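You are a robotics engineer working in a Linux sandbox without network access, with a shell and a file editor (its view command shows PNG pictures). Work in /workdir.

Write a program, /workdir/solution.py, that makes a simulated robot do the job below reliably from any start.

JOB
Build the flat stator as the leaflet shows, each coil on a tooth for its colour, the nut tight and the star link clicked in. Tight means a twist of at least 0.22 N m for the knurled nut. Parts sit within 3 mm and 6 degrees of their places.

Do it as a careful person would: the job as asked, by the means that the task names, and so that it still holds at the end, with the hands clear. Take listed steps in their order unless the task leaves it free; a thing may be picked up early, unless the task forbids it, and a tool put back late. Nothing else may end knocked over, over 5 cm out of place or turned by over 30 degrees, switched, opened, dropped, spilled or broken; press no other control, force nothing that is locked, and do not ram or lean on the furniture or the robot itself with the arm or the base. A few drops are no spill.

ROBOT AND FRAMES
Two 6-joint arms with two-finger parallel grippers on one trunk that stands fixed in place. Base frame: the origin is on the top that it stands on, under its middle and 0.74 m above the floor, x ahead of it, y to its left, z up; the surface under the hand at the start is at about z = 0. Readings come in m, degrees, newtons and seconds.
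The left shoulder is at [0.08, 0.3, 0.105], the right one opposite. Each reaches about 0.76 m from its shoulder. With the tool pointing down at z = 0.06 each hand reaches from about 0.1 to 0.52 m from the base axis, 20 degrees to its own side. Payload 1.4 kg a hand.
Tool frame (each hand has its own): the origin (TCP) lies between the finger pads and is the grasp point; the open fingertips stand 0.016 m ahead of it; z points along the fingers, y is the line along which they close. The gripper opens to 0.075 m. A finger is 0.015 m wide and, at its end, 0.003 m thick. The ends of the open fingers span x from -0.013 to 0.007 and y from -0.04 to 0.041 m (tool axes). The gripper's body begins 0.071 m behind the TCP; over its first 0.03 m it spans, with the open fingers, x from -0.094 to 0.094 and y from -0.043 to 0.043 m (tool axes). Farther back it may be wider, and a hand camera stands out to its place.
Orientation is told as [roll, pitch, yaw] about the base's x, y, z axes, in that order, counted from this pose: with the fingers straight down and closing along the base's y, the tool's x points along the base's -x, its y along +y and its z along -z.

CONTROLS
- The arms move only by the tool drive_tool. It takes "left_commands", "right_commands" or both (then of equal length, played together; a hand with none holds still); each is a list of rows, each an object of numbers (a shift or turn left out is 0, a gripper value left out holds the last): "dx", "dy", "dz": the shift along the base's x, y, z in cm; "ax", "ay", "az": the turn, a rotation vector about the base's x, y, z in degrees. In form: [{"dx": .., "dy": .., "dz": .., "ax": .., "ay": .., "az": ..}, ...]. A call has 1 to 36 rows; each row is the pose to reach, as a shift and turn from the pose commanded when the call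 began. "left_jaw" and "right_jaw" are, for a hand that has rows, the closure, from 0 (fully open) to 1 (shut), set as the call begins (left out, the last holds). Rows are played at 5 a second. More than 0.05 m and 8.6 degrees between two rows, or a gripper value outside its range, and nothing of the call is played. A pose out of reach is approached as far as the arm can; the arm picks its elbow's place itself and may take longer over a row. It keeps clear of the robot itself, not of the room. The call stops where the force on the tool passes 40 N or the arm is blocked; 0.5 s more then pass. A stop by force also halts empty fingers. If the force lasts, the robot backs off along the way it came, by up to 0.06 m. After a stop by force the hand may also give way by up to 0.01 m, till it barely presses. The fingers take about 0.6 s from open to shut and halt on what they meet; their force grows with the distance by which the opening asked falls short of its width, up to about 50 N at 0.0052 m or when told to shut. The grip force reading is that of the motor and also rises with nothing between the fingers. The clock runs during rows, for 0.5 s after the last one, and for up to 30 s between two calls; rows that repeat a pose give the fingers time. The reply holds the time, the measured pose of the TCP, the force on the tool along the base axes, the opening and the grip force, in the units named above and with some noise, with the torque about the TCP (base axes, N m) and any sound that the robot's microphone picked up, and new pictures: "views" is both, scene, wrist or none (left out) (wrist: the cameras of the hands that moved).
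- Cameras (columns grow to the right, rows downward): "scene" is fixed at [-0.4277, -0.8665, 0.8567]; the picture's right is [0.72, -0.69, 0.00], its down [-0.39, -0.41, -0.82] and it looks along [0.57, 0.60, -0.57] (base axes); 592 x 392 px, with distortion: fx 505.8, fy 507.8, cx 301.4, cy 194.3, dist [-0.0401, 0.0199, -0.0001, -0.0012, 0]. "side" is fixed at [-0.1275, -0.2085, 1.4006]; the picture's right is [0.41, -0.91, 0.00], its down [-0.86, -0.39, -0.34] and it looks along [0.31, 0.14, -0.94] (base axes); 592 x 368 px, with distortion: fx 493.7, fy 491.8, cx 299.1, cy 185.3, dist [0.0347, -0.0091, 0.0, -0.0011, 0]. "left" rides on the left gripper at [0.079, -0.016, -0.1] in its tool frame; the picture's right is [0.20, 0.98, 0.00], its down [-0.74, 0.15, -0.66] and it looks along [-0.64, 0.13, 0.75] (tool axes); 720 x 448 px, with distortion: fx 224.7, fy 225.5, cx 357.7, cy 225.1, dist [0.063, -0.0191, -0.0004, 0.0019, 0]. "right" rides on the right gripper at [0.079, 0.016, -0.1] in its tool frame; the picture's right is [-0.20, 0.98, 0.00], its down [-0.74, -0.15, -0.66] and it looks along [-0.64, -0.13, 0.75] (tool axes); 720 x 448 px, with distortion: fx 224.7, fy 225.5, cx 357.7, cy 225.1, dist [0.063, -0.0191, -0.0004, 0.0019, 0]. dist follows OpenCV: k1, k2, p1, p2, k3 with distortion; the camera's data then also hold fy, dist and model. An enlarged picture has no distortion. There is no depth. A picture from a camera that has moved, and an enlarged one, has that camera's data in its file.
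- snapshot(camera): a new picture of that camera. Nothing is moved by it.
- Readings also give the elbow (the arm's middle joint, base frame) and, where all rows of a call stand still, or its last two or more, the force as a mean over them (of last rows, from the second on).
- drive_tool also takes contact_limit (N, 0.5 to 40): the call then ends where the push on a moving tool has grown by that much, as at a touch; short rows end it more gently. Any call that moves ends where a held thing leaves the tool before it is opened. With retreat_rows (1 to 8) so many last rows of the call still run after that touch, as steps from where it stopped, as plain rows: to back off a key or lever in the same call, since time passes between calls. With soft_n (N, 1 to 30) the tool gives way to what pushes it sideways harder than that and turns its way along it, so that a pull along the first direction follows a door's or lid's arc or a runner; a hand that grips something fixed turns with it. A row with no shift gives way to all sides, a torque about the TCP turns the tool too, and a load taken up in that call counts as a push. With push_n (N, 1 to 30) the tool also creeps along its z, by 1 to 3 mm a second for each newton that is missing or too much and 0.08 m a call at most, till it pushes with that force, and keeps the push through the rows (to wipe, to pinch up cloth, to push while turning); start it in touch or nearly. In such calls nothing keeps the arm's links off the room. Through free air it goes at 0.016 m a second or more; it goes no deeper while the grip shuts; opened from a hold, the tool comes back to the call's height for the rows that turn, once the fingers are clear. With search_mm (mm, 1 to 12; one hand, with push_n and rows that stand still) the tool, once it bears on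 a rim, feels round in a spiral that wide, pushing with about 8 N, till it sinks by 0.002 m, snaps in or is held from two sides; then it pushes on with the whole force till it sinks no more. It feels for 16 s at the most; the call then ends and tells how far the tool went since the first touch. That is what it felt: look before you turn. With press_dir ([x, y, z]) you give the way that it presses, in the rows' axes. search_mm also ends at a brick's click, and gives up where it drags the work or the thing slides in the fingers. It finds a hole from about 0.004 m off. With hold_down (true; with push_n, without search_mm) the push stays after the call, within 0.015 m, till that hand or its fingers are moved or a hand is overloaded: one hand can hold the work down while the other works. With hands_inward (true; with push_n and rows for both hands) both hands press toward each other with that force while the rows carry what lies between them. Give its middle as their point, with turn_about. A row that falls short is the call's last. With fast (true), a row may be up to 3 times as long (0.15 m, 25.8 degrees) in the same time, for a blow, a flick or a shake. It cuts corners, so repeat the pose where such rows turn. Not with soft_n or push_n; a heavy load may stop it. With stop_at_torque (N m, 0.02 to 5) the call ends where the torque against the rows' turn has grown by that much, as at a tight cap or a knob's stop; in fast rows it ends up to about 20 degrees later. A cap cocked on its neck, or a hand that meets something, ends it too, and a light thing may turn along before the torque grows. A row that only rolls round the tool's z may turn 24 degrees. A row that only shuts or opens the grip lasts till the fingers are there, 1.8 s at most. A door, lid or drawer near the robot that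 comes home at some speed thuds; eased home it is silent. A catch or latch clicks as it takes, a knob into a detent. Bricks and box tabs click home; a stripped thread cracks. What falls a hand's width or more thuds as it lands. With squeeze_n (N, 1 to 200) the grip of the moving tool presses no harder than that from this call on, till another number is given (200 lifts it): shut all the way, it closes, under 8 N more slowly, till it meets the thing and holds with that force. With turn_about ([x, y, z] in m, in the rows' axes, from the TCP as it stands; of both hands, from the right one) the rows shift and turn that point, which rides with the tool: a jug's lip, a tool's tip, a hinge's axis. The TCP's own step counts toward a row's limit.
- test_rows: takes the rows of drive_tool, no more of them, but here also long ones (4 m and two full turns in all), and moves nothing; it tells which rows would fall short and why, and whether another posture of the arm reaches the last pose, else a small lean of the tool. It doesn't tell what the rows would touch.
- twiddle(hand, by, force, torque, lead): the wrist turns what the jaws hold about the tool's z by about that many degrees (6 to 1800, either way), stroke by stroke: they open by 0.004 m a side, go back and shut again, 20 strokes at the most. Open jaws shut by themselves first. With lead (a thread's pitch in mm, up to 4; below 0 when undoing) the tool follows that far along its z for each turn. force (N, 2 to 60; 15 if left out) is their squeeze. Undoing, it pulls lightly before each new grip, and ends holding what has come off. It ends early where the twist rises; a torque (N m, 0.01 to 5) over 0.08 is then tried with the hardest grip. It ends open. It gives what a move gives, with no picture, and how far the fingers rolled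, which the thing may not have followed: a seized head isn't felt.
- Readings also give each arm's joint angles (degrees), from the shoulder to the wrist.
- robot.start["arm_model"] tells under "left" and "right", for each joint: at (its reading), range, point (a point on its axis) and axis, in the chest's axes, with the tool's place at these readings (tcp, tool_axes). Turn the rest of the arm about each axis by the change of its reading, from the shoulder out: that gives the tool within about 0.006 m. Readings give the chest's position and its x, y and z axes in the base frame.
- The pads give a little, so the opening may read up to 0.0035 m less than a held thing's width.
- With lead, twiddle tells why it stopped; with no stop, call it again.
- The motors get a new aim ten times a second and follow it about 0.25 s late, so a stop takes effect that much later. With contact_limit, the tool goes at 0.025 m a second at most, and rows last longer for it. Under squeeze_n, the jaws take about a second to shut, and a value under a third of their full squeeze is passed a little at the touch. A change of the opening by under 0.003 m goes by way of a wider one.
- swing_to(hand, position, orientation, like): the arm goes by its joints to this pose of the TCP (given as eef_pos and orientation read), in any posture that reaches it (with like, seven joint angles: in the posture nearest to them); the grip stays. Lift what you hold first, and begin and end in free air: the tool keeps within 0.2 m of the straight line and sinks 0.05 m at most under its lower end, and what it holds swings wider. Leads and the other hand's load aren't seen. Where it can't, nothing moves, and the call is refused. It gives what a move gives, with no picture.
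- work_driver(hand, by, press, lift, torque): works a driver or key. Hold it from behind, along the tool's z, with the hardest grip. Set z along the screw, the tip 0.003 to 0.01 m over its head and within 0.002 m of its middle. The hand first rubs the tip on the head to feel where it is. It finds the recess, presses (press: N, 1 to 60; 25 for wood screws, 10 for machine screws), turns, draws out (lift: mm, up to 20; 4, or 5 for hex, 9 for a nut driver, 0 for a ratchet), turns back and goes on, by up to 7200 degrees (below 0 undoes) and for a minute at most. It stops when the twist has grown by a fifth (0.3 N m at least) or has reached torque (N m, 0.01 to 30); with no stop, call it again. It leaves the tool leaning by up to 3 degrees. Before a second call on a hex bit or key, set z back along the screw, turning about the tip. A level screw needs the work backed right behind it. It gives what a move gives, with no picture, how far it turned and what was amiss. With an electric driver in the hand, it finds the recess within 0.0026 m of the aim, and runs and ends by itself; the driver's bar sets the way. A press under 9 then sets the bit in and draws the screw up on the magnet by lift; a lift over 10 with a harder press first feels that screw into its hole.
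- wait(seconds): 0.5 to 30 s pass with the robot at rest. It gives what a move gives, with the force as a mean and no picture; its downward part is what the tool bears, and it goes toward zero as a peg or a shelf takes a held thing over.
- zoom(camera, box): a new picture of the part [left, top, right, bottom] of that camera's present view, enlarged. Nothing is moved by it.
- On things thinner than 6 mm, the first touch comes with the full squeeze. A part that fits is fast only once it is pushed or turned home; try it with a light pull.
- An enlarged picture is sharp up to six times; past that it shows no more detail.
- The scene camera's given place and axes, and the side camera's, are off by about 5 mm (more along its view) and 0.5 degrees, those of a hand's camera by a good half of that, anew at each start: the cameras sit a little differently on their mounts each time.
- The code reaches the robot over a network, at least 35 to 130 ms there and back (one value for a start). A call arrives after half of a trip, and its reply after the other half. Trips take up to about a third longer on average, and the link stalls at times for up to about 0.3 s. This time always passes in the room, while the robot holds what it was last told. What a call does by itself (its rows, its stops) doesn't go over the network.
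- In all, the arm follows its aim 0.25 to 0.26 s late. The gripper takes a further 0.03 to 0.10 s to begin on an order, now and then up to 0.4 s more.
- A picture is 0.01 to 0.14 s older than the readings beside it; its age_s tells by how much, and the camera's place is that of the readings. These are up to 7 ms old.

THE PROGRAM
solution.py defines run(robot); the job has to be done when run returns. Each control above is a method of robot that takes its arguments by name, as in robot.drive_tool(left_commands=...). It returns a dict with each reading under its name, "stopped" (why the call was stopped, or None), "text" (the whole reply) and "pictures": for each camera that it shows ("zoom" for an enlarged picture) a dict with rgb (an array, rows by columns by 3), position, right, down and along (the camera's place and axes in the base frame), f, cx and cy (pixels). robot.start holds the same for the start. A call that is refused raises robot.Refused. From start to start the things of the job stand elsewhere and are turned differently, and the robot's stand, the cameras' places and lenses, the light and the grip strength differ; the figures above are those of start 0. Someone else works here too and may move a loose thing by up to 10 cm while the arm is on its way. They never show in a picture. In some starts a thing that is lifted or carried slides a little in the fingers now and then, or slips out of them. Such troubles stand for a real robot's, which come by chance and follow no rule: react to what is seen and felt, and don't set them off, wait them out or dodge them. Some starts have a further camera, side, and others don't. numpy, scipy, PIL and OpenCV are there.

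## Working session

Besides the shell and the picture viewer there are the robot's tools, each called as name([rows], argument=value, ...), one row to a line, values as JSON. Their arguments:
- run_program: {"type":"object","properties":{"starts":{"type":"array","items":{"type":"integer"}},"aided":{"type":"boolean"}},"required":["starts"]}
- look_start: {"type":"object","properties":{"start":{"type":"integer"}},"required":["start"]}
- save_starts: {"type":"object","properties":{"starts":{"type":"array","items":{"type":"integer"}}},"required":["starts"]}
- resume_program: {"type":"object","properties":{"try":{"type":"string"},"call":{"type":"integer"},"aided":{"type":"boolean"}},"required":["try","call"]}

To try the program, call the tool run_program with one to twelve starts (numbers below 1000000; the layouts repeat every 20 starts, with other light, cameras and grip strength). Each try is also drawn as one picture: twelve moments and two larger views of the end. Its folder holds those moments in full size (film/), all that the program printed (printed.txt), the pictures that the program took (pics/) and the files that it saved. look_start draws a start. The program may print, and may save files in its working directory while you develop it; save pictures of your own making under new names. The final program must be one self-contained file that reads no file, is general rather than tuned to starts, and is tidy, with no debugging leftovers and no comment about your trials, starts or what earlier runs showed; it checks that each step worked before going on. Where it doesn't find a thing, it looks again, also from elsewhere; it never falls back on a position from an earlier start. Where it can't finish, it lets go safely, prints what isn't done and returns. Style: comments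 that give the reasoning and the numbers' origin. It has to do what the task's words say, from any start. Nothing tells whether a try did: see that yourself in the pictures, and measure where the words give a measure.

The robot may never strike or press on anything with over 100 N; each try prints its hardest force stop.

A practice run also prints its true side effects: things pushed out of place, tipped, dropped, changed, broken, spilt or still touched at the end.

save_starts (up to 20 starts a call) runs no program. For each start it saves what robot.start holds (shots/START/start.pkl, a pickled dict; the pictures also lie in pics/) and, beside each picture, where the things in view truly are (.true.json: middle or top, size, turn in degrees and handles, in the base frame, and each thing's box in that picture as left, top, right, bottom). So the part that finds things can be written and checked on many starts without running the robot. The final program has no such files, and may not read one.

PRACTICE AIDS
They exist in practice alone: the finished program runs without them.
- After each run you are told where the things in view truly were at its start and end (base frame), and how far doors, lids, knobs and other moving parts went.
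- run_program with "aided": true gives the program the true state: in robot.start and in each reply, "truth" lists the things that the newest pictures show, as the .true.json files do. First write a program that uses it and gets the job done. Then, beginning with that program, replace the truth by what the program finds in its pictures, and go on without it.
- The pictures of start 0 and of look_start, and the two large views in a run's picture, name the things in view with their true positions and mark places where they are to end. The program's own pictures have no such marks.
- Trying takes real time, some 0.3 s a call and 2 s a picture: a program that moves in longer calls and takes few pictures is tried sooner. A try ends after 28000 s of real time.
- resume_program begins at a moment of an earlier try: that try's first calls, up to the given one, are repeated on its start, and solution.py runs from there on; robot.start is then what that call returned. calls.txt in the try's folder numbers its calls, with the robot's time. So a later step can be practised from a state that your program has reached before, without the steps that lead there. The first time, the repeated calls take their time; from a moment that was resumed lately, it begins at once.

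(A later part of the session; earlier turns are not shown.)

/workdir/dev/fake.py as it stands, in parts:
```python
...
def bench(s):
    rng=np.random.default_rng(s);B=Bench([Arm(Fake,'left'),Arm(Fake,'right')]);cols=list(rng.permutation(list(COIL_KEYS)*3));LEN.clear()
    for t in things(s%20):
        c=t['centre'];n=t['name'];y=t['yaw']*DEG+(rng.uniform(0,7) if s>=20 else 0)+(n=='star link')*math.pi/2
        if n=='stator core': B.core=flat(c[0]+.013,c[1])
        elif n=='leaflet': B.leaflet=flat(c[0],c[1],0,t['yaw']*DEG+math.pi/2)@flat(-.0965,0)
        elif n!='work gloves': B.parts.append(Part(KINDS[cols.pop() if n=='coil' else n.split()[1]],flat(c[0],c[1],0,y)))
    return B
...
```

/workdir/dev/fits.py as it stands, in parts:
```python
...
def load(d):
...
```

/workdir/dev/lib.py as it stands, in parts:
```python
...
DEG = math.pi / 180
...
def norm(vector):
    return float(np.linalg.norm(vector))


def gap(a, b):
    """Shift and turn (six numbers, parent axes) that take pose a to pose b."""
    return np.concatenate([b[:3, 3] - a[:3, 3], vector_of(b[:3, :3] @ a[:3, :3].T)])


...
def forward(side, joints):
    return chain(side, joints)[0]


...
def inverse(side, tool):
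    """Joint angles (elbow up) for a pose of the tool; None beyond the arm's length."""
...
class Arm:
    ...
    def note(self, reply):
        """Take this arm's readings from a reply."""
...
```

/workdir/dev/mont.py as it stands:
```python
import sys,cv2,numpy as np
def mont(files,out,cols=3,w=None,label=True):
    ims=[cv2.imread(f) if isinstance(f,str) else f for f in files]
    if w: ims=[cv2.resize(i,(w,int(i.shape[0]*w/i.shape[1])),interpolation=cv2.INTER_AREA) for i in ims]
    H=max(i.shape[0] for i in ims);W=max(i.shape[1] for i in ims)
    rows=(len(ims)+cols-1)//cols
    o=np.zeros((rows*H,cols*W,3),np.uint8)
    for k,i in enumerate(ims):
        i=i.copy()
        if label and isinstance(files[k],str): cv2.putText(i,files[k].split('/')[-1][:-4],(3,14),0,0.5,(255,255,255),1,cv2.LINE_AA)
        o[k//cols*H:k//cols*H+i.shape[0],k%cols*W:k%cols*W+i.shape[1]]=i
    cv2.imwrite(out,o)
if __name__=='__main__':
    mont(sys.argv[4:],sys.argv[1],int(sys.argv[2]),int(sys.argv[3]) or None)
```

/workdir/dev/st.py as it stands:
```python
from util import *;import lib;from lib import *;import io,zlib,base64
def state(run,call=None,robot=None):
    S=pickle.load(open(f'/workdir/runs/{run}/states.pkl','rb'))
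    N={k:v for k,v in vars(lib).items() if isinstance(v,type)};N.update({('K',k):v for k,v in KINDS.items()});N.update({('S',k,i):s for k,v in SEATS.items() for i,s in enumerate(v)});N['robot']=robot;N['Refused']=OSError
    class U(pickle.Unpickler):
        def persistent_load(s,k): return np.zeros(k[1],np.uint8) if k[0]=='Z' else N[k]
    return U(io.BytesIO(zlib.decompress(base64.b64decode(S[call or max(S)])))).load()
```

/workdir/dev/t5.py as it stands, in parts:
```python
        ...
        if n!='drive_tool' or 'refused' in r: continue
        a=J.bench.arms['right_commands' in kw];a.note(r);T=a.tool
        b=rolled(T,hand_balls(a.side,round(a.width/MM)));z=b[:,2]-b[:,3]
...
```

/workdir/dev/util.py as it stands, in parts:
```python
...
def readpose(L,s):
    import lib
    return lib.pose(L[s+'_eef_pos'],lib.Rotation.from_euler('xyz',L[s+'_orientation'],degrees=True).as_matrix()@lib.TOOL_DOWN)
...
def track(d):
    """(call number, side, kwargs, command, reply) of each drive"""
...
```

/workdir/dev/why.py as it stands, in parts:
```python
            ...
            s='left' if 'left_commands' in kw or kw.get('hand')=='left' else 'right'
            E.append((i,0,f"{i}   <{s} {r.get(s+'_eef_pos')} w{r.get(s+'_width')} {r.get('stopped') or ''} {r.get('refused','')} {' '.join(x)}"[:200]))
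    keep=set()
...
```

run_program(starts=[200,201,202,203,204,205,206,207,208,209,210,211])

```text
start 200: the program ran to its end; ended at 666 s after 487 calls; force stops 0; side effects: none; picture: runs/032_start200/film.png
truly, at the start (base frame, m): coil middle [0.457, 0.119, 0.01], turned -5.0 degrees; coil middle [0.384, -0.238, 0.01], turned 142.0 degrees; coil middle [0.409, 0.193, 0.01], turned -126.0 degrees; coil middle [0.445, -0.313, 0.01], turned -169.0 degrees; coil middle [0.321, 0.172, 0.01], turned 63.0 degrees; coil middle [0.206, 0.065, 0.01], turned -125.0 degrees; coil middle [0.378, 0.101, 0.01], turned 19.0 degrees; coil middle [0.298, 0.248, 0.01], turned 46.0 degrees; coil middle [0.331, -0.428, 0.01], turned -108.0 degrees; clamp disc middle [0.348, 0.342, 0.008], turned 23.0 degrees; knurled nut middle [0.527, -0.434, 0.007], turned 43.0 degrees; star link middle [0.192, -0.4, 0.012], turned 178.0 degrees; stator core middle [0.355, -0.05, 0.031], turned -90.0 degrees; work gloves middle [0.624, 0.398, 0.013], turned -82.0 degrees; leaflet middle [0.607, -0.049, 0.133], turned -92.0 degrees
truly, at the end (base frame, m): coil middle [0.393, -0.093, 0.024], turned -60.0 degrees; coil middle [0.33, -0.082, 0.024], turned -140.0 degrees; coil middle [0.33, -0.018, 0.024], turned 140.0 degrees; coil middle [0.318, -0.05, 0.024], turned 180.0 degrees; coil middle [0.415, -0.067, 0.024], turned -20.0 degrees; coil middle [0.359, -0.099, 0.024], turned -100.0 degrees; coil middle [0.393, -0.007, 0.024], turned 60.0 degrees; coil middle [0.36, -0.001, 0.024], turned 100.0 degrees; coil middle [0.415, -0.033, 0.024], turned 20.0 degrees; clamp disc middle [0.368, -0.049, 0.041], turned -59.0 degrees; knurled nut middle [0.368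, -0.05, 0.056], turned 81.0 degrees; star link middle [0.277, -0.05, 0.033], turned -91.0 degrees; work gloves middle [0.624, 0.398, 0.013], turned -82.0 degrees
The stator is built.
calls 488 wall 702 cpu 34

start 201: the program ran to its end; ended at 735 s after 552 calls; force stops 0; side effects: none; picture: runs/032_start201/film.png
truly, at the start (base frame, m): coil middle [0.128, 0.224, 0.01], turned -126.0 degrees; coil middle [0.327, -0.122, 0.01], turned -39.0 degrees; coil middle [0.32, 0.295, 0.01], turned 70.0 degrees; coil middle [0.469, -0.116, 0.01], turned 136.0 degrees; coil middle [0.175, 0.11, 0.01], turned 167.0 degrees; coil middle [0.397, -0.346, 0.01], turned 151.0 degrees; coil middle [0.251, 0.367, 0.01], turned 89.0 degrees; coil middle [0.49, 0.149, 0.01], turned -102.0 degrees; coil middle [0.188, -0.244, 0.01], turned 2.0 degrees; clamp disc middle [0.417, 0.448, 0.008], turned 68.0 degrees; knurled nut middle [0.404, -0.153, 0.007], turned -4.0 degrees; star link middle [0.55, -0.214, 0.012], turned 99.0 degrees; stator core middle [0.355, 0.05, 0.031], turned -90.0 degrees; work gloves middle [0.624, 0.498, 0.013], turned -82.0 degrees; leaflet middle [0.632, 0.05, 0.133], turned -90.0 degrees
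truly, at the end (base frame, m): coil middle [0.393, 0.007, 0.024], turned -60.0 degrees; coil middle [0.33, 0.018, 0.024], turned -140.0 degrees; coil middle [0.33, 0.082, 0.024], turned 140.0 degrees; coil middle [0.318, 0.05, 0.024], turned 180.0 degrees; coil middle [0.415, 0.032, 0.024], turned -20.0 degrees; coil middle [0.416, 0.067, 0.024], turned 20.0 degrees; coil middle [0.394, 0.093, 0.024], turned 60.0 degrees; coil middle [0.359, 0.099, 0.024], turned 100.0 degrees; coil middle [0.36, 0.001, 0.024], turned -100.0 degrees; clamp disc middle [0.368, 0.05, 0.041], turned -73.0 degrees; knurled nut middle [0.368, 0.05, 0.056], turned -170.0 degrees; star link middle [0.277, 0.05, 0.033], turned -89.0 degrees; work gloves middle [0.624, 0.498, 0.013], turned -82.0 degrees; stator core middle [0.355, 0.05, 0.031], turned -90.0 degrees
Setback: the yellow coil is not where it was.
Setback: the blue coil has slipped out of the fingers.
Setback: the knurled nut has slipped out of the fingers.
The stator is built.
calls 553 wall 775 cpu 51

start 202: the program ran to its end; ended at 678 s after 492 calls; force stops 0; side effects: none; picture: runs/032_start202/film.png
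truly, at the start (base frame, m): coil middle [0.074, 0.127, 0.01], turned -52.0 degrees; coil middle [0.134, -0.233, 0.01], turned 83.0 degrees; coil middle [0.208, 0.294, 0.01], turned 168.0 degrees; coil middle [0.21, -0.342, 0.01], turned -20.0 degrees; coil middle [0.11, -0.027, 0.01], turned -72.0 degrees; coil middle [0.33, -0.2, 0.01], turned 79.0 degrees; coil middle [0.354, 0.094, 0.01], turned 179.0 degrees; coil middle [0.396, -0.053, 0.01], turned 171.0 degrees; coil middle [0.219, -0.209, 0.01], turned -27.0 degrees; clamp disc middle [0.352, 0.356, 0.008], turned -28.0 degrees; knurled nut middle [0.316, -0.339, 0.007], turned 0.0 degrees; star link middle [0.372, -0.263, 0.012], turned 176.0 degrees; work gloves middle [0.524, 0.398, 0.013], turned -82.0 degrees; leaflet middle [0.536, -0.034, 0.133], turned -90.0 degrees; stator core middle [0.255, -0.05, 0.031], turned -90.0 degrees
truly, at the end (base frame, m): coil middle [0.293, -0.008, 0.024], turned 60.0 degrees; coil middle [0.315, -0.067, 0.024], turned -20.0 degrees; coil middle [0.23, -0.018, 0.024], turned 140.0 degrees; coil middle [0.293, -0.094, 0.024], turned -60.0 degrees; coil middle [0.259, -0.001, 0.024], turned 100.0 degrees; coil middle [0.315, -0.033, 0.024], turned 20.0 degrees; coil middle [0.218, -0.05, 0.024], turned -180.0 degrees; coil middle [0.23, -0.082, 0.024], turned -140.0 degrees; coil middle [0.26, -0.099, 0.024], turned -100.0 degrees; clamp disc middle [0.268, -0.05, 0.041], turned 9.0 degrees; knurled nut middle [0.268, -0.05, 0.056], turned 66.0 degrees; star link middle [0.177, -0.05, 0.033], turned -90.0 degrees; work gloves middle [0.524, 0.398, 0.013], turned -82.0 degrees; stator core middle [0.254, -0.05, 0.031], turned -90.0 degrees
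Setback: the blue coil has slipped out of the fingers.
The stator is built.
calls 493 wall 720 cpu 40

start 203: the program ran to its end; ended at 668 s after 527 calls; force stops 0; side effects: none; picture: runs/032_start203/film.png
truly, at the start (base frame, m): coil middle [0.382, 0.065, 0.01], turned 84.0 degrees; coil middle [0.275, -0.259, 0.01], turned 145.0 degrees; coil middle [0.292, 0.175, 0.01], turned -146.0 degrees; coil middle [0.373, -0.267, 0.01], turned -12.0 degrees; coil middle [0.389, 0.173, 0.01], turned -91.0 degrees; coil middle [0.374, -0.474, 0.01], turned -160.0 degrees; coil middle [0.09, 0.139, 0.01], turned 120.0 degrees; coil middle [0.455, 0.209, 0.01], turned -159.0 degrees; coil middle [0.154, -0.347, 0.01], turned -121.0 degrees; clamp disc middle [0.176, -0.043, 0.008], turned 39.0 degrees; knurled nut middle [0.453, -0.398, 0.007], turned 100.0 degrees; star link middle [0.433, -0.317, 0.012], turned -15.0 degrees; stator core middle [0.355, -0.1, 0.031], turned -90.0 degrees; work gloves middle [0.624, 0.348, 0.013], turned -82.0 degrees; leaflet middle [0.596, -0.086, 0.133], turned -87.0 degrees
truly, at the end (base frame, m): coil middle [0.318, -0.1, 0.024], turned 180.0 degrees; coil middle [0.33, -0.132, 0.024], turned -140.0 degrees; coil middle [0.33, -0.067, 0.024], turned 140.0 degrees; coil middle [0.393, -0.144, 0.024], turned -60.0 degrees; coil middle [0.36, -0.051, 0.024], turned 100.0 degrees; coil middle [0.359, -0.149, 0.024], turned -100.0 degrees; coil middle [0.393, -0.057, 0.024], turned 60.0 degrees; coil middle [0.415, -0.117, 0.024], turned -20.0 degrees; coil middle [0.415, -0.083, 0.024], turned 20.0 degrees; clamp disc middle [0.368, -0.099, 0.041], turned 37.0 degrees; knurled nut middle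 [0.368, -0.1, 0.056], turned 162.0 degrees; star link middle [0.277, -0.1, 0.033], turned -90.0 degrees; work gloves middle [0.624, 0.348, 0.013], turned -82.0 degrees; stator core middle [0.354, -0.1, 0.031], turned -90.0 degrees
The stator is built.
calls 528 wall 721 cpu 37

start 204: the program ran to its end; ended at 709 s after 545 calls; force stops 0; side effects: none; picture: runs/032_start204/film.png
truly, at the start (base frame, m): coil middle [0.163, 0.056, 0.01], turned 116.0 degrees; coil middle [0.411, -0.263, 0.01], turned -115.0 degrees; coil middle [0.471, 0.247, 0.01], turned -164.0 degrees; coil middle [0.591, -0.44, 0.01], turned 81.0 degrees; coil middle [0.233, 0.043, 0.01], turned 171.0 degrees; coil middle [0.161, -0.386, 0.01], turned 16.0 degrees; coil middle [0.417, 0.079, 0.01], turned -22.0 degrees; coil middle [0.36, 0.176, 0.01], turned 180.0 degrees; coil middle [0.516, -0.345, 0.01], turned -171.0 degrees; clamp disc middle [0.246, 0.225, 0.008], turned 138.0 degrees; knurled nut middle [0.369, -0.44, 0.007], turned -57.0 degrees; star link middle [0.426, -0.393, 0.012], turned -111.0 degrees; stator core middle [0.355, -0.1, 0.031], turned -90.0 degrees; work gloves middle [0.624, 0.348, 0.013], turned -82.0 degrees; leaflet middle [0.627, -0.084, 0.133], turned -88.0 degrees
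truly, at the end (base frame, m): coil middle [0.318, -0.101, 0.024], turned -180.0 degrees; coil middle [0.329, -0.133, 0.024], turned -140.0 degrees; coil middle [0.33, -0.067, 0.024], turned 140.0 degrees; coil middle [0.393, -0.143, 0.024], turned -60.0 degrees; coil middle [0.36, -0.051, 0.024], turned 100.0 degrees; coil middle [0.359, -0.15, 0.024], turned -100.0 degrees; coil middle [0.393, -0.057, 0.024], turned 60.0 degrees; coil middle [0.415, -0.117, 0.024], turned -20.0 degrees; coil middle [0.415, -0.083, 0.024], turned 20.0 degrees; clamp disc middle [0.369, -0.1, 0.041], turned 136.0 degrees; knurled nut middle [0.368, -0.1, 0.056], turned 76.0 degrees; star link middle [0.277, -0.1, 0.033], turned -90.0 degrees; work gloves middle [0.624, 0.348, 0.013], turned -82.0 degrees; stator core middle [0.354, -0.1, 0.031], turned -90.0 degrees
The stator is built.
calls 546 wall 750 cpu 34

start 205: the program ran to its end; ended at 763 s after 619 calls; force stops 0; side effects: none; picture: runs/032_start205/film.png
truly, at the start (base frame, m): coil middle [0.271, 0.2, 0.01], turned 11.0 degrees; coil middle [0.446, -0.092, 0.01], turned -14.0 degrees; coil middle [0.314, 0.347, 0.01], turned 40.0 degrees; coil middle [0.163, -0.088, 0.01], turned -51.0 degrees; coil middle [0.477, 0.195, 0.01], turned -119.0 degrees; coil middle [0.5, 0.025, 0.01], turned -170.0 degrees; coil middle [0.48, 0.483, 0.01], turned -146.0 degrees; coil middle [0.353, 0.468, 0.01], turned -130.0 degrees; coil middle [0.222, -0.218, 0.01], turned -34.0 degrees; clamp disc middle [0.371, 0.25, 0.008], turned 155.0 degrees; knurled nut middle [0.374, -0.148, 0.007], turned -103.0 degrees; star link middle [0.45, -0.283, 0.012], turned -40.0 degrees; stator core middle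 [0.355, 0.05, 0.031], turned -90.0 degrees; work gloves middle [0.624, 0.498, 0.013], turned -82.0 degrees; leaflet middle [0.632, 0.05, 0.133], turned -90.0 degrees
truly, at the end (base frame, m): coil middle [0.392, 0.007, 0.024], turned -60.0 degrees; coil middle [0.415, 0.033, 0.024], turned -20.0 degrees; coil middle [0.331, 0.082, 0.024], turned 140.0 degrees; coil middle [0.393, 0.093, 0.024], turned 60.0 degrees; coil middle [0.329, 0.018, 0.024], turned -139.0 degrees; coil middle [0.416, 0.067, 0.024], turned 20.0 degrees; coil middle [0.319, 0.051, 0.024], turned -180.0 degrees; coil middle [0.359, 0.1, 0.024], turned 100.0 degrees; coil middle [0.359, 0.001, 0.024], turned -100.0 degrees; clamp disc middle [0.368, 0.049, 0.041], turned 10.0 degrees; knurled nut middle [0.368, 0.05, 0.056], turned 101.0 degrees; star link middle [0.277, 0.05, 0.033], turned -90.0 degrees; work gloves middle [0.624, 0.498, 0.013], turned -82.0 degrees; stator core middle [0.355, 0.05, 0.031], turned -90.0 degrees
Setback: the red coil is not where it was.
Setback: the blue coil has slipped out of the fingers.
The stator is built.
calls 620 wall 845 cpu 48

start 206: the program ran to its end; ended at 725 s after 555 calls; force stops 0; side effects: none; picture: runs/032_start206/film.png
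truly, at the start (base frame, m): coil middle [0.431, 0.186, 0.01], turned 35.0 degrees; coil middle [0.124, 0.06, 0.01], turned 59.0 degrees; coil middle [0.141, 0.357, 0.01], turned -176.0 degrees; coil middle [0.313, -0.375, 0.01], turned -168.0 degrees; coil middle [0.395, 0.252, 0.01], turned -82.0 degrees; coil middle [0.196, -0.246, 0.01], turned 96.0 degrees; coil middle [0.124, 0.208, 0.01], turned 3.0 degrees; coil middle [0.291, 0.261, 0.01], turned -14.0 degrees; coil middle [0.404, -0.233, 0.01], turned 52.0 degrees; clamp disc middle [0.316, 0.399, 0.008], turned -85.0 degrees; knurled nut middle [0.363, -0.134, 0.007], turned -73.0 degrees; star link middle [0.359, -0.298, 0.012], turned 123.0 degrees; stator core middle [0.305, 0.05, 0.031], turned -90.0 degrees; leaflet middle [0.58, 0.067, 0.133], turned -90.0 degrees; work gloves middle [0.574, 0.498, 0.013], turned -82.0 degrees
truly, at the end (base frame, m): coil middle [0.343, 0.007, 0.024], turned -60.0 degrees; coil middle [0.309, 0.1, 0.024], turned 100.0 degrees; coil middle [0.365, 0.067, 0.024], turned 20.0 degrees; coil middle [0.268, 0.05, 0.024], turned 180.0 degrees; coil middle [0.28, 0.018, 0.024], turned -140.0 degrees; coil middle [0.31, 0.001, 0.024], turned -100.0 degrees; coil middle [0.343, 0.093, 0.024], turned 60.0 degrees; coil middle [0.365, 0.033, 0.024], turned -20.0 degrees; coil middle [0.28, 0.082, 0.024], turned 140.0 degrees; clamp disc middle [0.317, 0.05, 0.041], turned -46.0 degrees; knurled nut middle [0.318, 0.05, 0.056], turned -93.0 degrees; star link middle [0.227, 0.05, 0.033], turned -90.0 degrees; work gloves middle [0.574, 0.498, 0.013], turned -82.0 degrees; stator core middle [0.304, 0.05, 0.031], turned -90.0 degrees
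Setback: the blue coil has slipped out of the fingers.
The stator is built.
calls 556 wall 744 cpu 45

start 207: the program ran to its end; ended at 655 s after 509 calls; force stops 0; side effects: none; picture: runs/032_start207/film.png
truly, at the start (base frame, m): coil middle [0.304, 0.261, 0.01], turned -170.0 degrees; coil middle [0.241, -0.27, 0.01], turned -78.0 degrees; coil middle [0.489, -0.027, 0.01], turned -94.0 degrees; coil middle [0.411, -0.404, 0.01], turned -136.0 degrees; coil middle [0.125, 0.216, 0.01], turned -4.0 degrees; coil middle [0.474, -0.225, 0.01], turned 15.0 degrees; coil middle [0.438, 0.213, 0.01], turned 111.0 degrees; coil middle [0.219, 0.153, 0.01], turned -122.0 degrees; coil middle [0.192, 0.031, 0.01], turned 29.0 degrees; clamp disc middle [0.376, 0.39, 0.008], turned 144.0 degrees; knurled nut middle [0.384, -0.15, 0.007], turned 131.0 degrees; star link middle [0.398, -0.275, 0.012], turned 136.0 degrees; work gloves middle [0.624, 0.448, 0.013], turned -82.0 degrees; stator core middle [0.355, 0.0, 0.031], turned -90.0 degrees; leaflet middle [0.63, -0.014, 0.133], turned -90.0 degrees
truly, at the end (base frame, m): coil middle [0.318, 0.0, 0.024], turned 180.0 degrees; coil middle [0.33, -0.033, 0.024], turned -140.0 degrees; coil middle [0.414, 0.016, 0.024], turned 19.0 degrees; coil middle [0.393, -0.044, 0.024], turned -60.0 degrees; coil middle [0.359, 0.049, 0.024], turned 100.0 degrees; coil middle [0.359, -0.05, 0.024], turned -100.0 degrees; coil middle [0.393, 0.042, 0.024], turned 60.0 degrees; coil middle [0.415, -0.018, 0.024], turned -20.0 degrees; coil middle [0.33, 0.032, 0.024], turned 140.0 degrees; clamp disc middle [0.368, -0.001, 0.041], turned -77.0 degrees; knurled nut middle [0.368,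 -0.001, 0.056], turned -164.0 degrees; star link middle [0.277, -0.001, 0.033], turned -90.0 degrees; work gloves middle [0.624, 0.448, 0.013], turned -82.0 degrees
Setback: the red coil has slipped out of the fingers.
Setback: the clamp disc is not where it was.
The stator is built.
calls 510 wall 738 cpu 45

start 208: the program ran to its end; ended at 703 s after 564 calls; force stops 0; side effects: none; picture: runs/032_start208/film.png
truly, at the start (base frame, m): coil middle [0.361, 0.267, 0.01], turned -167.0 degrees; coil middle [0.438, -0.15, 0.01], turned -8.0 degrees; coil middle [0.113, 0.024, 0.01], turned 103.0 degrees; coil middle [0.262, -0.305, 0.01], turned -152.0 degrees; coil middle [0.437, 0.02, 0.01], turned 9.0 degrees; coil middle [0.255, 0.008, 0.01], turned 132.0 degrees; coil middle [0.117, 0.158, 0.01], turned -37.0 degrees; coil middle [0.36, 0.026, 0.01], turned 160.0 degrees; coil middle [0.151, -0.26, 0.01], turned 78.0 degrees; clamp disc middle [0.404, 0.137, 0.008], turned 120.0 degrees; knurled nut middle [0.268, -0.495, 0.007], turned -92.0 degrees; star link middle [0.337, -0.393, 0.012], turned -140.0 degrees; leaflet middle [0.575, -0.213, 0.133], turned -90.0 degrees; stator core middle [0.305, -0.15, 0.031], turned -90.0 degrees; work gloves middle [0.574, 0.298, 0.013], turned -82.0 degrees
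truly, at the end (base frame, m): coil middle [0.268, -0.151, 0.024], turned 180.0 degrees; coil middle [0.31, -0.101, 0.024], turned 100.0 degrees; coil middle [0.28, -0.118, 0.024], turned 140.0 degrees; coil middle [0.343, -0.193, 0.024], turned -60.0 degrees; coil middle [0.365, -0.168, 0.024], turned -20.0 degrees; coil middle [0.365, -0.133, 0.024], turned 20.0 degrees; coil middle [0.343, -0.108, 0.024], turned 60.0 degrees; coil middle [0.279, -0.182, 0.024], turned -140.0 degrees; coil middle [0.309, -0.2, 0.024], turned -100.0 degrees; clamp disc middle [0.317, -0.151, 0.041], turned 116.0 degrees; knurled nut middle [0.318, -0.15, 0.056], turned -23.0 degrees; star link middle [0.227, -0.15, 0.033], turned -89.0 degrees; work gloves middle [0.574, 0.298, 0.013], turned -82.0 degrees; stator core middle [0.304, -0.15, 0.031], turned -90.0 degrees; leaflet middle [0.575, -0.213, 0.133], turned -90.0 degrees
Setback: the red coil is not where it was.
The stator is built.
calls 565 wall 772 cpu 40

start 209: the program ran to its end; ended at 696 s after 578 calls; force stops 0; side effects: none; picture: runs/032_start209/film.png
truly, at the start (base frame, m): coil middle [0.212, -0.105, 0.01], turned -12.0 degrees; coil middle [0.501, -0.422, 0.01], turned -72.0 degrees; coil middle [0.132, 0.116, 0.01], turned 108.0 degrees; coil middle [0.614, -0.332, 0.01], turned -104.0 degrees; coil middle [0.268, 0.033, 0.01], turned 101.0 degrees; coil middle [0.136, -0.218, 0.01], turned 3.0 degrees; coil middle [0.136, -0.052, 0.01], turned 86.0 degrees; coil middle [0.393, 0.058, 0.01], turned 58.0 degrees; coil middle [0.418, -0.295, 0.01], turned 27.0 degrees; clamp disc middle [0.305, 0.305, 0.008], turned 137.0 degrees; knurled nut middle [0.377, -0.427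, 0.007], turned -57.0 degrees; star link middle [0.492, -0.16, 0.012], turned -48.0 degrees; stator core middle [0.355, -0.1, 0.031], turned -90.0 degrees; work gloves middle [0.624, 0.348, 0.013], turned -82.0 degrees; leaflet middle [0.628, -0.077, 0.133], turned -89.0 degrees
truly, at the end (base frame, m): coil middle [0.393, -0.142, 0.024], turned -60.0 degrees; coil middle [0.33, -0.131, 0.024], turned -140.0 degrees; coil middle [0.33, -0.068, 0.024], turned 140.0 degrees; coil middle [0.319, -0.099, 0.024], turned -180.0 degrees; coil middle [0.36, -0.051, 0.024], turned 100.0 degrees; coil middle [0.36, -0.149, 0.024], turned -100.0 degrees; coil middle [0.393, -0.056, 0.024], turned 60.0 degrees; coil middle [0.415, -0.116, 0.024], turned -20.0 degrees; coil middle [0.415, -0.083, 0.024], turned 20.0 degrees; clamp disc middle [0.369, -0.1, 0.041], turned 135.0 degrees; knurled nut middle [0.368, -0.1, 0.056], turned 32.0 degrees; star link middle [0.277, -0.1, 0.033], turned -90.0 degrees; work gloves middle [0.624, 0.348, 0.013], turned -82.0 degrees; stator core middle [0.355, -0.1, 0.031], turned -90.0 degrees
Setback: the fingers can't get down to the blue coil.
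The stator is built.
calls 579 wall 751 cpu 36

start 210: the program ran to its end; ended at 580 s after 471 calls; force stops 0; side effects: none; picture: runs/032_start210/film.png
truly, at the start (base frame, m): coil middle [0.153, 0.225, 0.01], turned 64.0 degrees; coil middle [0.021, -0.125, 0.01], turned -123.0 degrees; coil middle [0.373, 0.207, 0.01], turned 141.0 degrees; coil middle [0.127, -0.179, 0.01], turned 118.0 degrees; coil middle [0.301, 0.418, 0.01], turned -50.0 degrees; coil middle [0.324, -0.237, 0.01], turned 96.0 degrees; coil middle [0.269, 0.328, 0.01], turned -62.0 degrees; coil middle [0.14, -0.021, 0.01], turned -4.0 degrees; coil middle [0.392, -0.11, 0.01], turned -110.0 degrees; clamp disc middle [0.383, 0.318, 0.008], turned -7.0 degrees; knurled nut middle [0.238, -0.113, 0.007], turned 94.0 degrees; star link middle [0.306, -0.146, 0.012], turned -23.0 degrees; leaflet middle [0.57, 0.077, 0.133], turned -87.0 degrees; stator core middle [0.305, 0.05, 0.031], turned -90.0 degrees; work gloves middle [0.574, 0.498, 0.013], turned -82.0 degrees
truly, at the end (base frame, m): coil middle [0.343, 0.093, 0.024], turned 60.0 degrees; coil middle [0.365, 0.033, 0.024], turned -20.0 degrees; coil middle [0.365, 0.067, 0.024], turned 20.0 degrees; coil middle [0.343, 0.007, 0.024], turned -60.0 degrees; coil middle [0.28, 0.018, 0.024], turned -140.0 degrees; coil middle [0.28, 0.083, 0.024], turned 140.0 degrees; coil middle [0.269, 0.05, 0.024], turned -180.0 degrees; coil middle [0.31, 0.099, 0.024], turned 100.0 degrees; coil middle [0.31, 0.001, 0.024], turned -100.0 degrees; clamp disc middle [0.319, 0.05, 0.041], turned -9.0 degrees; knurled nut middle [0.318, 0.05, 0.056], turned 68.0 degrees; star link middle [0.227, 0.05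, 0.033], turned -90.0 degrees; work gloves middle [0.574, 0.498, 0.013], turned -82.0 degrees; stator core middle [0.305, 0.05, 0.031], turned -90.0 degrees
The stator is built.
calls 472 wall 651 cpu 34

start 211: the program ran to its end; ended at 946 s after 759 calls; force stops 0; side effects: none; picture: runs/032_start211/film.png
truly, at the start (base frame, m): coil middle [0.491, -0.086, 0.01], turned -15.0 degrees; coil middle [0.448, -0.296, 0.01], turned 122.0 degrees; coil middle [0.136, 0.073, 0.01], turned 173.0 degrees; coil middle [0.46, -0.366, 0.01], turned 157.0 degrees; coil middle [0.366, 0.046, 0.01], turned 36.0 degrees; coil middle [0.201, -0.096, 0.01], turned -158.0 degrees; coil middle [0.294, 0.084, 0.01], turned 36.0 degrees; coil middle [0.061, 0.133, 0.01], turned 13.0 degrees; coil middle [0.229, -0.458, 0.01], turned 50.0 degrees; clamp disc middle [0.415, 0.256, 0.008], turned 121.0 degrees; knurled nut middle [0.315, -0.321, 0.007], turned 145.0 degrees; star link middle [0.204, -0.196, 0.012], turned 48.0 degrees; stator core middle [0.355, -0.1, 0.031], turned -90.0 degrees; work gloves middle [0.624, 0.348, 0.013], turned -82.0 degrees; leaflet middle [0.634, -0.095, 0.133], turned -90.0 degrees
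truly, at the end (base frame, m): coil middle [0.393, -0.057, 0.024], turned 60.0 degrees; coil middle [0.329, -0.132, 0.024], turned -140.0 degrees; coil middle [0.33, -0.068, 0.024], turned 140.0 degrees; coil middle [0.392, -0.144, 0.024], turned -60.0 degrees; coil middle [0.36, -0.052, 0.024], turned 99.0 degrees; coil middle [0.415, -0.084, 0.024], turned 19.0 degrees; coil middle [0.318, -0.1, 0.024], turned 180.0 degrees; coil middle [0.415, -0.118, 0.024], turned -20.0 degrees; coil middle [0.358, -0.149, 0.024], turned -100.0 degrees; clamp disc middle [0.367, -0.101, 0.041], turned 117.0 degrees; knurled nut middle [0.368, -0.101, 0.056], turned -161.0 degrees; star link middle [0.209, 0.043, 0.013], turned -93.0 degrees; work gloves middle [0.624, 0.348, 0.013], turned -82.0 degrees; stator core middle [0.354, -0.1, 0.031], turned -90.0 degrees
Setback: the yellow coil has slipped out of the fingers.
Setback: the fingers missed the star link.
Setback: the star link is not where it was.
Setback: the star link won't line up.
Setback: the star link has slipped.
Setback: the star link is not where it was.
Setback: the star link has slipped.
Setback: the star link is not where it was.
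Setback: the star link has slipped.
Not done: the star link.
calls 760 wall 959 cpu 74
```

```bash
cd /workdir/dev && cp ../solution.py ../exp/solution_032.py; grep "found star" ../runs/032_start211/trace.txt | head -1; sed -n '/pick star link/,$p' ../runs/032_start211/trace.txt | cut -c1-110 | head -48; python3 fits.py 032_start211 | tr ' ' '\n' | grep lin | head -12 | tr '\n' ' '
```

```text
73 found star link [ 199.3 -203.6    0. ] 0.00
534 pick star link right 0 0.00 [ 0.8  3.8  0.4 -0.5  0.   0. ]
536 pick star link right 0 0.00 [-0.1  0.5  0.1 -0.5  0.   0.1]
538 pick star link right 0 0.00 [ 0.1 -0.2 -0.1 -0.5  0.   0. ]
541  down [-10.8  -3.   -3.5   0.   -0.3  -0.2] [-0.2  0.9  1.5]
542  shut 17.90 [0.6 0.6 0.1]
542 SETBACK the fingers missed the star link
548 SETBACK the star link is not where it was
551 found star link [ 193.2 -227.    14.3] 92.11
556 pick star link left -45 16.06 [ 2.6 -3.7  0.8  0.3 -2.9  0.2]
558 pick star link left -45 16.06 [-1.6 -0.5  0.4 -0.2  0.  -0.3]
560  down [-1.4  1.7  2.3  0.3  0.6  0.9] [ 0.  -0.5  1.1]
561  shut 19.60 [ 0.6 -1.7  1.1]
562  held 19.60 [0. 0. 0. 0. 0. 0.]
564  SLID [-1.6  0.6  3.8 -2.4 -0.7 -0.7]
566  set 7.00 [-0.9  1.8 -1.6  1.2  0.2  0.3] [-0.9  0.5  0.7]
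573 pick star link right 0 0.00 [-0.1  4.4  0.7  0.3  0.5 -1.1]
575 pick star link right 0 0.00 [-0.5  0.5 -0.1  0.4  0.6  0.1]
577 pick star link right 0 0.00 [ 0.1 -0.  -0.1  0.3  0.6  0. ]
580  down [-12.5  -2.8  -2.4   0.3  -0.1   0. ] [ 0.9 -0.5  1. ]
581  shut 19.50 [-1.  -3.7  1.6]
584  SLID [-8.1  0.1 -6.7  1.   9.1  0.2]
584  held 19.50 [-8.1  0.1 -6.7  1.   9.1  0.2]
587  line [-11.1  -5.   14.1  -0.    1.1   1.4] [2.1 1.3 0.3]
590  line [-11.3  -4.7  10.2  -0.3   0.8   0.7] [ 0.4 -0.1 12.6]
593  line [-11.2  -4.4  10.2   0.5  -0.3   0. ] [ 0.1  0.2 15.9]
596  line [-11.1  -4.2  10.    0.1  -0.4   0.2] [-1.2 -2.2 14.6]
599  line [-11.   -4.   10.1   0.1  -0.3   0.3] [-1.6 -2.8 14.7]
602  line [-10.9  -3.8  10.2   0.4  -0.5   0. ] [-2.  -2.2 15.7]
605  line [-10.7  -3.6  10.1   0.2  -0.3   0.2] [-1.3 -1.9 14.8]
608  line [-10.6  -3.4  10.2   0.5  -0.4   0.2] [-1.2 -2.5 11.3]
611  line [-10.4  -3.3  10.1   0.3  -0.5   0.1] [-0.1 -1.5 11.9]
614  line [-10.2  -3.1  10.    0.3  -0.5   0.1] [-0.8 -0.6 10.8]
617  line [-10.   -2.8   9.9   0.1  -0.7   0. ] [-0.9 -2.  14.7]
620  line [-9.7 -2.5  9.9  0.2 -1.1 -0.3] [-0.1 -1.3 16.1]
623  line [-9.5 -2.3 10.   0.4 -1.1 -0.4] [-0.8  0.8 10.7]
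626  line [-9.3 -2.1  9.9  0.4 -0.7 -0.3] [-1.5 -0.9 11.6]
627 SETBACK the star link won't line up
632  set 0.00 [-12.1  -3.9   4.   -0.3   0.   -0.6] [-0.5  0.3 19.5]
638 pick star link right 0 0.00 [-3.1  2.8  1.6  0.2  0.5 -0.7]
640 pick star link right 0 0.00 [-1.6  0.3  0.3  0.2  0.5  0.3]
642 pick star link right 0 0.00 [-0.2  0.4  0.2  0.3  0.5 -0. ]
645  down [-10.1  -5.5  -2.8  -0.4  -0.4   0.1] [-0.5 -5.6  0. ]
646  shut 23.90 [2.5 5.  4.7]
649 SETBACK the star link has slipped
655  set 0.00 [-12.2  -2.4  -3.2   0.1  -0.2  -0. ] [1.4 3.8 7.7]
661 SETBACK the star link is not where it was
665 found star link [201.8  46.5  13.4] 90.64
670 pick star link right 45 13.06 [-1.2  5.4  2.4 -0.  -1.   0.2]
73:lin1.00/100 534:lin0.93/131 536:lin0.93/133 538:lin0.93/135 548:lin0.16/24 551:lin1.00/91 556:lin0.83/130 558:lin0.83/125 564:lin0.93/57 573:lin1.00/100 575:lin1.00/100 577:lin1.00/100 
```

```bash
cd /workdir/dev && cat > t10.py <<'E'
from util import *;import lib
C=pickle.load(open('../runs/032_start211/log.pkl','rb'));n=0
for i,s,kw,c,r in track('032_start211'):
    if s=='right' and 520<i<542:
        print(i,len(kw['right_commands']),[k for k in kw if 'comm' not in k],lib.gap(c,readpose(r,s))/np.repeat([1e-3,lib.DEG],3),r['right_joint angles'],[l for l in r['text'].splitlines() if not l.startswith(('t:','left_','right_','chest','head'))])
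E
python3 t10.py | cut -c1-420
```

```text
521 1 [] [ 0.83  0.03  0.03 -0.33 -0.09  2.69] [41.8, 14.1, 0.0, 102.0, 58.6, 90.5, -110.1] ["right joints allow a turn about the tool's z of: [230.0, 0.0]"]
522 1 [] [ 1.74  0.64  0.36 -0.53 -0.49  3.47] [42.0, 14.1, 0.0, 102.1, 58.4, 90.8, -109.8] ["right joints allow a turn about the tool's z of: [230.0, -10.0]"]
523 1 [] [ 2.79  1.46  0.79 -0.72 -0.7   4.24] [42.2, 14.0, 0.0, 102.2, 58.3, 90.9, -109.4] ["right joints allow a turn about the tool's z of: [230.0, -10.0]"]
524 1 [] [ 4.62  1.16  1.33 -0.54 -1.05  4.41] [42.1, 13.8, 0.0, 102.4, 57.9, 90.9, -108.7] ["right joints allow a turn about the tool's z of: [230.0, -10.0]"]
525 1 [] [ 5.86  1.97  1.82 -0.9  -1.53  4.56] [42.5, 13.8, 0.0, 102.5, 57.7, 91.4, -107.6] ["right joints allow a turn about the tool's z of: [230.0, -10.0]"]
526 1 [] [ 7.72  2.24  2.35 -0.97 -1.96  4.9 ] [42.6, 13.7, 0.0, 102.8, 57.3, 91.5, -106.9] ["right joints allow a turn about the tool's z of: [230.0, -10.0]"]
527 1 [] [ 9.52  2.69  2.86 -0.59 -2.45  4.94] [42.5, 13.3, 0.0, 103.5, 56.5, 91.5, -106.0] ["right joints allow a turn about the tool's z of: [230.0, -10.0]"]
528 1 ['right_jaw'] [10.62  2.59  3.26 -0.59 -2.81  5.05] [42.5, 13.2, 0.0, 103.5, 56.3, 91.7, -106.2] ["right hand out of reach, approached as far as the arm can: row 1 (row 1: the arm can't take that pose from this posture; short by 0.0 m and 5.0 degrees)", "right joints allow a turn about the tool's z of: [230.0, -10.0]"]
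529 1 [] [ 2.45  1.35  0.05  0.13 -3.67  4.85] [43.1, 10.5, 0.0, 107.9, 53.6, 91.6, -109.4] ["right joints allow a turn about the tool's z of: [240.0, 0.0]"]
530 4 [] [-1.27 -0.39 -2.66 -0.34 -2.59  5.2 ] [43.2, 9.4, 0.0, 103.6, 60.0, 91.4, -109.6] ["right joints allow a turn about the tool's z of: [240.0, 0.0]"]
531 1 ['right_jaw'] [-1.37 -1.19 -1.96 -0.35 -2.59  5.1 ] [43.1, 9.3, 0.0, 103.6, 60.2, 91.4, -109.6] ["right joints allow a turn about the tool's z of: [240.0, 0.0]"]
533 8 [] [ 0.11 -1.56  0.26 -0.54 -2.76  5.03] [54.7, -24.9, 0.0, 138.8, 63.8, 90.8, -87.4] ["right joints allow a turn about the tool's z of: [230.0, -20.0]"]
535 1 [] [-1.01 -2.1  -1.35 -0.78 -2.58  5.1 ] [55.5, -24.0, 0.0, 138.6, 63.5, 90.8, -86.8] ["right joints allow a turn about the tool's z of: [230.0, -20.0]"]
537 1 [] [-0.49 -1.82 -0.69 -0.63 -2.71  5.03] [55.5, -24.0, 0.0, 138.4, 63.5, 90.8, -86.7] ["right joints allow a turn about the tool's z of: [230.0, -30.0]"]
539 1 [] [-0.68 -1.48 -0.6  -0.56 -2.64  5.01] [55.6, -24.0, 0.0, 138.4, 63.5, 90.8, -86.7] ["right joints allow a turn about the tool's z of: [230.0, -30.0]"]
541 5 ['contact_limit'] [-0.28 -0.85 -0.33 -0.34 -2.83  4.91] [55.6, -21.6, 0.0, 144.9, 54.2, 90.8, -86.5] ["right joints allow a turn about the tool's z of: [230.0, -30.0]"]
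```

```bash
cd /workdir/dev && cat > t10.py <<'E'
from util import *;import lib
np.set_printoptions(precision=1)
for i,s,kw,c,r in track('032_start211'):
    if s=='right' and 504<i<531:
        print(i,len(kw['right_commands']),'S' if r['stopped'] else '',lib.gap(c,readpose(r,s))/np.repeat([1e-3,lib.DEG],3),lib.inverse(s,c)[[0,4,5]]/lib.DEG,r['right_joint angles'][6],r['right_force'],r['right_ft_torque'][2],r['right_width'])
A=[];O=[]
for d in sorted(glob.glob('/workdir/runs/0[23][126]_*')):
    for i,s,kw,c,r in track(d[14:]):
        rows=kw[s+'_commands']
        if 'out of reach' in r['text']: O.append((d[14:],i))
        if len(rows)>1 and rows[-1]==rows[-2] and not r['stopped'] and not any(o[0]==d[14:] for o in O): A.append(lib.gap(c,readpose(r,s))/np.repeat([1e-3,lib.DEG],3))
A=np.array(A);print(len(A),A.mean(0),A.std(0),np.percentile(np.linalg.norm(A[:,:3],axis=1),[50,90,99,99.9,100]),np.percentile(np.linalg.norm(A[:,3:],axis=1),[50,90,99,99.9,100]),O)
E
python3 t10.py | cut -c1-420; grep -E "stroke|twist" ../runs/032_start211/trace.txt | tail -22 | tr '\n' ';'
```

```text
505 1  [ 7.1  3.2  1.9 -0.1 -1.5  3.6] [ 41.   -0.5 -79.9] -83.4 [5.8, 3.0, 4.8] 0.27 0.0329
506 1  [ 8.7  3.2  2.2 -0.1 -1.6  3.6] [ 41.   -0.5 -78.9] -82.6 [4.9, 2.2, 4.5] 0.38 0.0329
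507 1  [ 9.9  3.5  2.7  0.1 -2.   3.8] [ 41.   -0.6 -77.9] -81.8 [6.2, 2.6, 4.9] 0.35 0.0329
508 1  [10.9  4.3  3.   0.2 -2.4  4. ] [ 41.   -0.7 -77. ] -81.0 [6.5, 3.9, 7.7] 0.34 0.0328
509 1  [12.4  5.1  3.2  0.3 -2.6  4.1] [ 41.1  -0.7 -76. ] -80.1 [2.9, 0.7, 3.2] 0.39 0.0328
510 1  [13.7  6.   3.7  0.6 -3.1  4.3] [ 41.1  -0.7 -75. ] -79.4 [6.6, 3.5, 9.4] 0.37 0.0337
511 1  [16.1  6.4  5.   0.7 -3.8  4.5] [ 41.1  -0.7 -75. ] -79.7 [0.7, 0.6, -0.2] -0.01 0.045
512 4  [ 7.9  4.6  1.8  3.3 -4.9  4.4] [  41.3   -0.4 -106.6] -111.4 [4.4, 3.2, 1.3] -0.07 0.0455
515 1  [ 6.6  5.4  1.4  4.  -4.2  5. ] [  42.     0.8 -105.9] -111.3 [-1.3, -2.6, -1.4] 0.03 0.0455
516 1  [ 9.5  9.   1.9  4.6 -4.5  5.2] [  42.     0.8 -105.9] -111.5 [0.1, -0.7, 0.3] 0.02 0.0329
517 36 S [ 14.7  15.4   5.2  -4.9  -9.8 111.4] [33.8 -3.2 -6.6] -110.4 [2.9, 2.9, 1.5] -0.16 0.0329
518 1  [-0.1 -0.1  0.   0.   0.   0. ] [  41.7    0.4 -110.5] -110.5 [2.5, 3.0, 1.5] -0.15 0.0328
519 1  [ 0.1 -0.5 -0.3 -0.1  0.1  0.8] [  41.8    0.5 -109.4] -110.4 [-3.8, -4.5, -0.3] 0.11 0.0328
520 1  [-0.   0.3 -0.2 -0.2  0.1  1.9] [  41.9    0.5 -108.3] -110.3 [-2.3, -3.5, -0.5] 0.14 0.0328
521 1  [ 0.8  0.   0.  -0.3 -0.1  2.7] [  42.     0.5 -107.2] -110.1 [4.5, 3.7, 3.2] 0.1 0.0328
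522 1  [ 1.7  0.6  0.4 -0.5 -0.5  3.5] [  42.1    0.4 -106.1] -109.8 [4.1, 2.4, 1.2] 0.29 0.0328
523 1  [ 2.8  1.5  0.8 -0.7 -0.7  4.2] [  42.2    0.3 -105.1] -109.4 [4.8, 2.7, 0.5] 0.37 0.033
524 1  [ 4.6  1.2  1.3 -0.5 -1.1  4.4] [  42.3    0.2 -104. ] -108.7 [7.1, 4.5, 1.9] 0.32 0.033
525 1  [ 5.9  2.   1.8 -0.9 -1.5  4.6] [  42.4    0.1 -102.9] -107.6 [6.1, 3.2, 1.3] 0.43 0.033
526 1  [ 7.7  2.2  2.3 -1.  -2.   4.9] [  42.6    0.  -101.8] -106.9 [6.6, 4.5, 3.0] 0.44 0.0333
527 1  [ 9.5  2.7  2.9 -0.6 -2.5  4.9] [  42.7   -0.  -100.8] -106.0 [8.1, 4.1, 4.6] 0.5 0.0334
528 1  [10.6  2.6  3.3 -0.6 -2.8  5.1] [  42.7   -0.  -100.8] -106.2 [2.5, 2.6, 0.1] -0.01 0.0456
529 1  [ 2.5  1.4  0.   0.1 -3.7  4.9] [  42.5   -0.3 -104.9] -109.4 [3.5, 2.9, 0.7] -0.03 0.0455
530 4  [-1.3 -0.4 -2.7 -0.3 -2.6  5.2] [  42.6   -0.2 -104.8] -109.6 [0.2, -0.4, -1.7] 0.03 0.0452
3610 [-0.2  0.  -0.1  0.   0.1  0. ] [1.2 1.2 1.1 0.3 0.2 0.3] [1.7 3.  4.5 5.9 6.6] [0.4 0.7 1.1 1.6 1.9] [('022_start111', 638), ('022_start112', 150), ('022_start112', 152), ('022_start112', 154), ('032_start209', 338), ('032_start211', 511), ('032_start211', 528)]
499   twist 0.23 -2.38;500   twist 0.29 -2.76;501   twist 0.31 -3.03;502   twist 0.31 -2.60;503   twist 0.29 -3.07;504   twist 0.25 -3.23;505   twist 0.27 -3.59;506   twist 0.38 -3.65;507   twist 0.35 -3.80;508   twist 0.34 -4.05;509   twist 0.39 -4.09;510   twist 0.37 -4.32;517  stroke 0.50 False 0.38 0.07 -0.16 32.90;519   twist 0.11 -0.79;520   twist 0.14 -1.89;521   twist 0.10 -2.69;522   twist 0.29 -3.47;523   twist 0.37 -4.24;524   twist 0.32 -4.41;525   twist 0.43 -4.56;526   twist 0.44 -4.90;527   twist 0.50 -4.94;
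```

```bash
cd /workdir/dev && cat > t10.py <<'E'
from st import *
np.set_printoptions(precision=1)
J=state('032_start211');a=J.bench.arms[1]
for i,s,kw,c,r in track('032_start211'):
    if i in(508,526):
        a.note(r);a.command=c;print(i,'round trip',gap(c,forward(s,inverse(s,a.aim)-a.offsets))/np.repeat([1e-3,DEG],3),a.offsets/DEG)
for i,s,kw,c,r in track('032_start209'):
    if 330<i<348: print(i,s,len(kw[s+'_commands']),gap(c,readpose(r,s))/np.repeat([1e-3,DEG],3),r[s+'_eef_pos'],r[s+'_force'],[l[:230] for l in r['text'].splitlines() if 'out of' in l or 'stop' in l])
E
python3 t10.py; awk '$1>325 && $1<352' ../runs/032_start209/trace.txt | cut -c1-110
```

```text
508 round trip [-1.5 -1.1 -0.6 -0.   0.1  0.1] [-3.8  0.2  0.4  1.7 -0.5  3.2]
526 round trip [-2.  -0.9 -0.9  0.1  0.1  0.1] [-3.8  0.2  0.4  1.7 -0.5  3.2]
331 right 1 [ 0.3  0.4 -1.4  0.  -0.1 -0.3] [0.3259, -0.0657, 0.079] [2.3, 1.8, 0.2] []
333 right 10 [-1.3  1.2 -0.9  0.3  0.2 -0.8] [0.1341, -0.2117, 0.0594] [1.3, 2.4, 0.6] []
335 right 1 [-0.7  1.8 -1.2  0.3  0.  -0.4] [0.1328, -0.2141, 0.0621] [0.7, 1.0, 0.2] []
338 right 5 [-2.3  0.6  4.8 -0.   0.2 -0.4] [0.1317, -0.2147, 0.0338] [0.4, 0.0, 1.0] ["right hand out of reach, approached as far as the arm can: row 5 (row 5: the arm would meet the robot's body; short by 0.004 m and 0.0 degrees)"]
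339 right 4 [-0.8  1.   2.8  0.2  0.2 -0.3] [0.1331, -0.2146, 0.0574] [0.1, -0.1, -1.5] []
342 right 3 [ 0.3 -0.8  4.3 -0.4 -0.1 -0.1] [0.1368, -0.2195, 0.0625] [-1.1, 0.0, 0.2] []
344 right 1 [ 0.1  0.2  4.6 -0.3  0.   0.1] [0.1363, -0.2188, 0.0624] [-1.6, 1.0, 0.7] []
346 right 1 [ 0.3  0.1  4.4 -0.3  0.   0.1] [0.1363, -0.2189, 0.0624] [-1.5, -1.1, 0.9] []
326  home [-0.5  0.2  0.4  0.   0.3 -0.4] [0.1 0.2 3.3]
330  seated [-0.2  0.6  1.3  0.6  0.1 -0. ]
330 cal 18 0.94 [ 369.8 -107. ] [-1.2  1.  -1.  -1.3 -0.9  1.2] [-1.4  0.2  0.4  0.5 -0.6 -3.9]
330 STATE
334 pick blue coil right 20 6.00 [-1.9 -2.9  3.  -0.5  0.3  0.1]
336 pick blue coil right 20 6.00 [ 0.3  0.2 -0.2 -0.3  0.1  0.1]
338 SETBACK the fingers can't get down to the blue coil
340 NOTE barred [ 133.4 -221.4] right 12.58
343 pick blue coil right 10 5.25 [-0.4 -0.3 -0.3 -0.3  0.3 -0.4]
345 pick blue coil right 10 5.25 [-0.2  0.   0.1 -0.4  0.3 -0.1]
347 pick blue coil right 10 5.25 [ 0.  -0.1  0.  -0.4  0.3  0. ]
350  down [ 2.2 -1.7  0.9 -0.2 -0.2  0.3] [-0.7  0.7  0.9]
351  shut 34.50 [ 0.6 -1.5  2.7]
```

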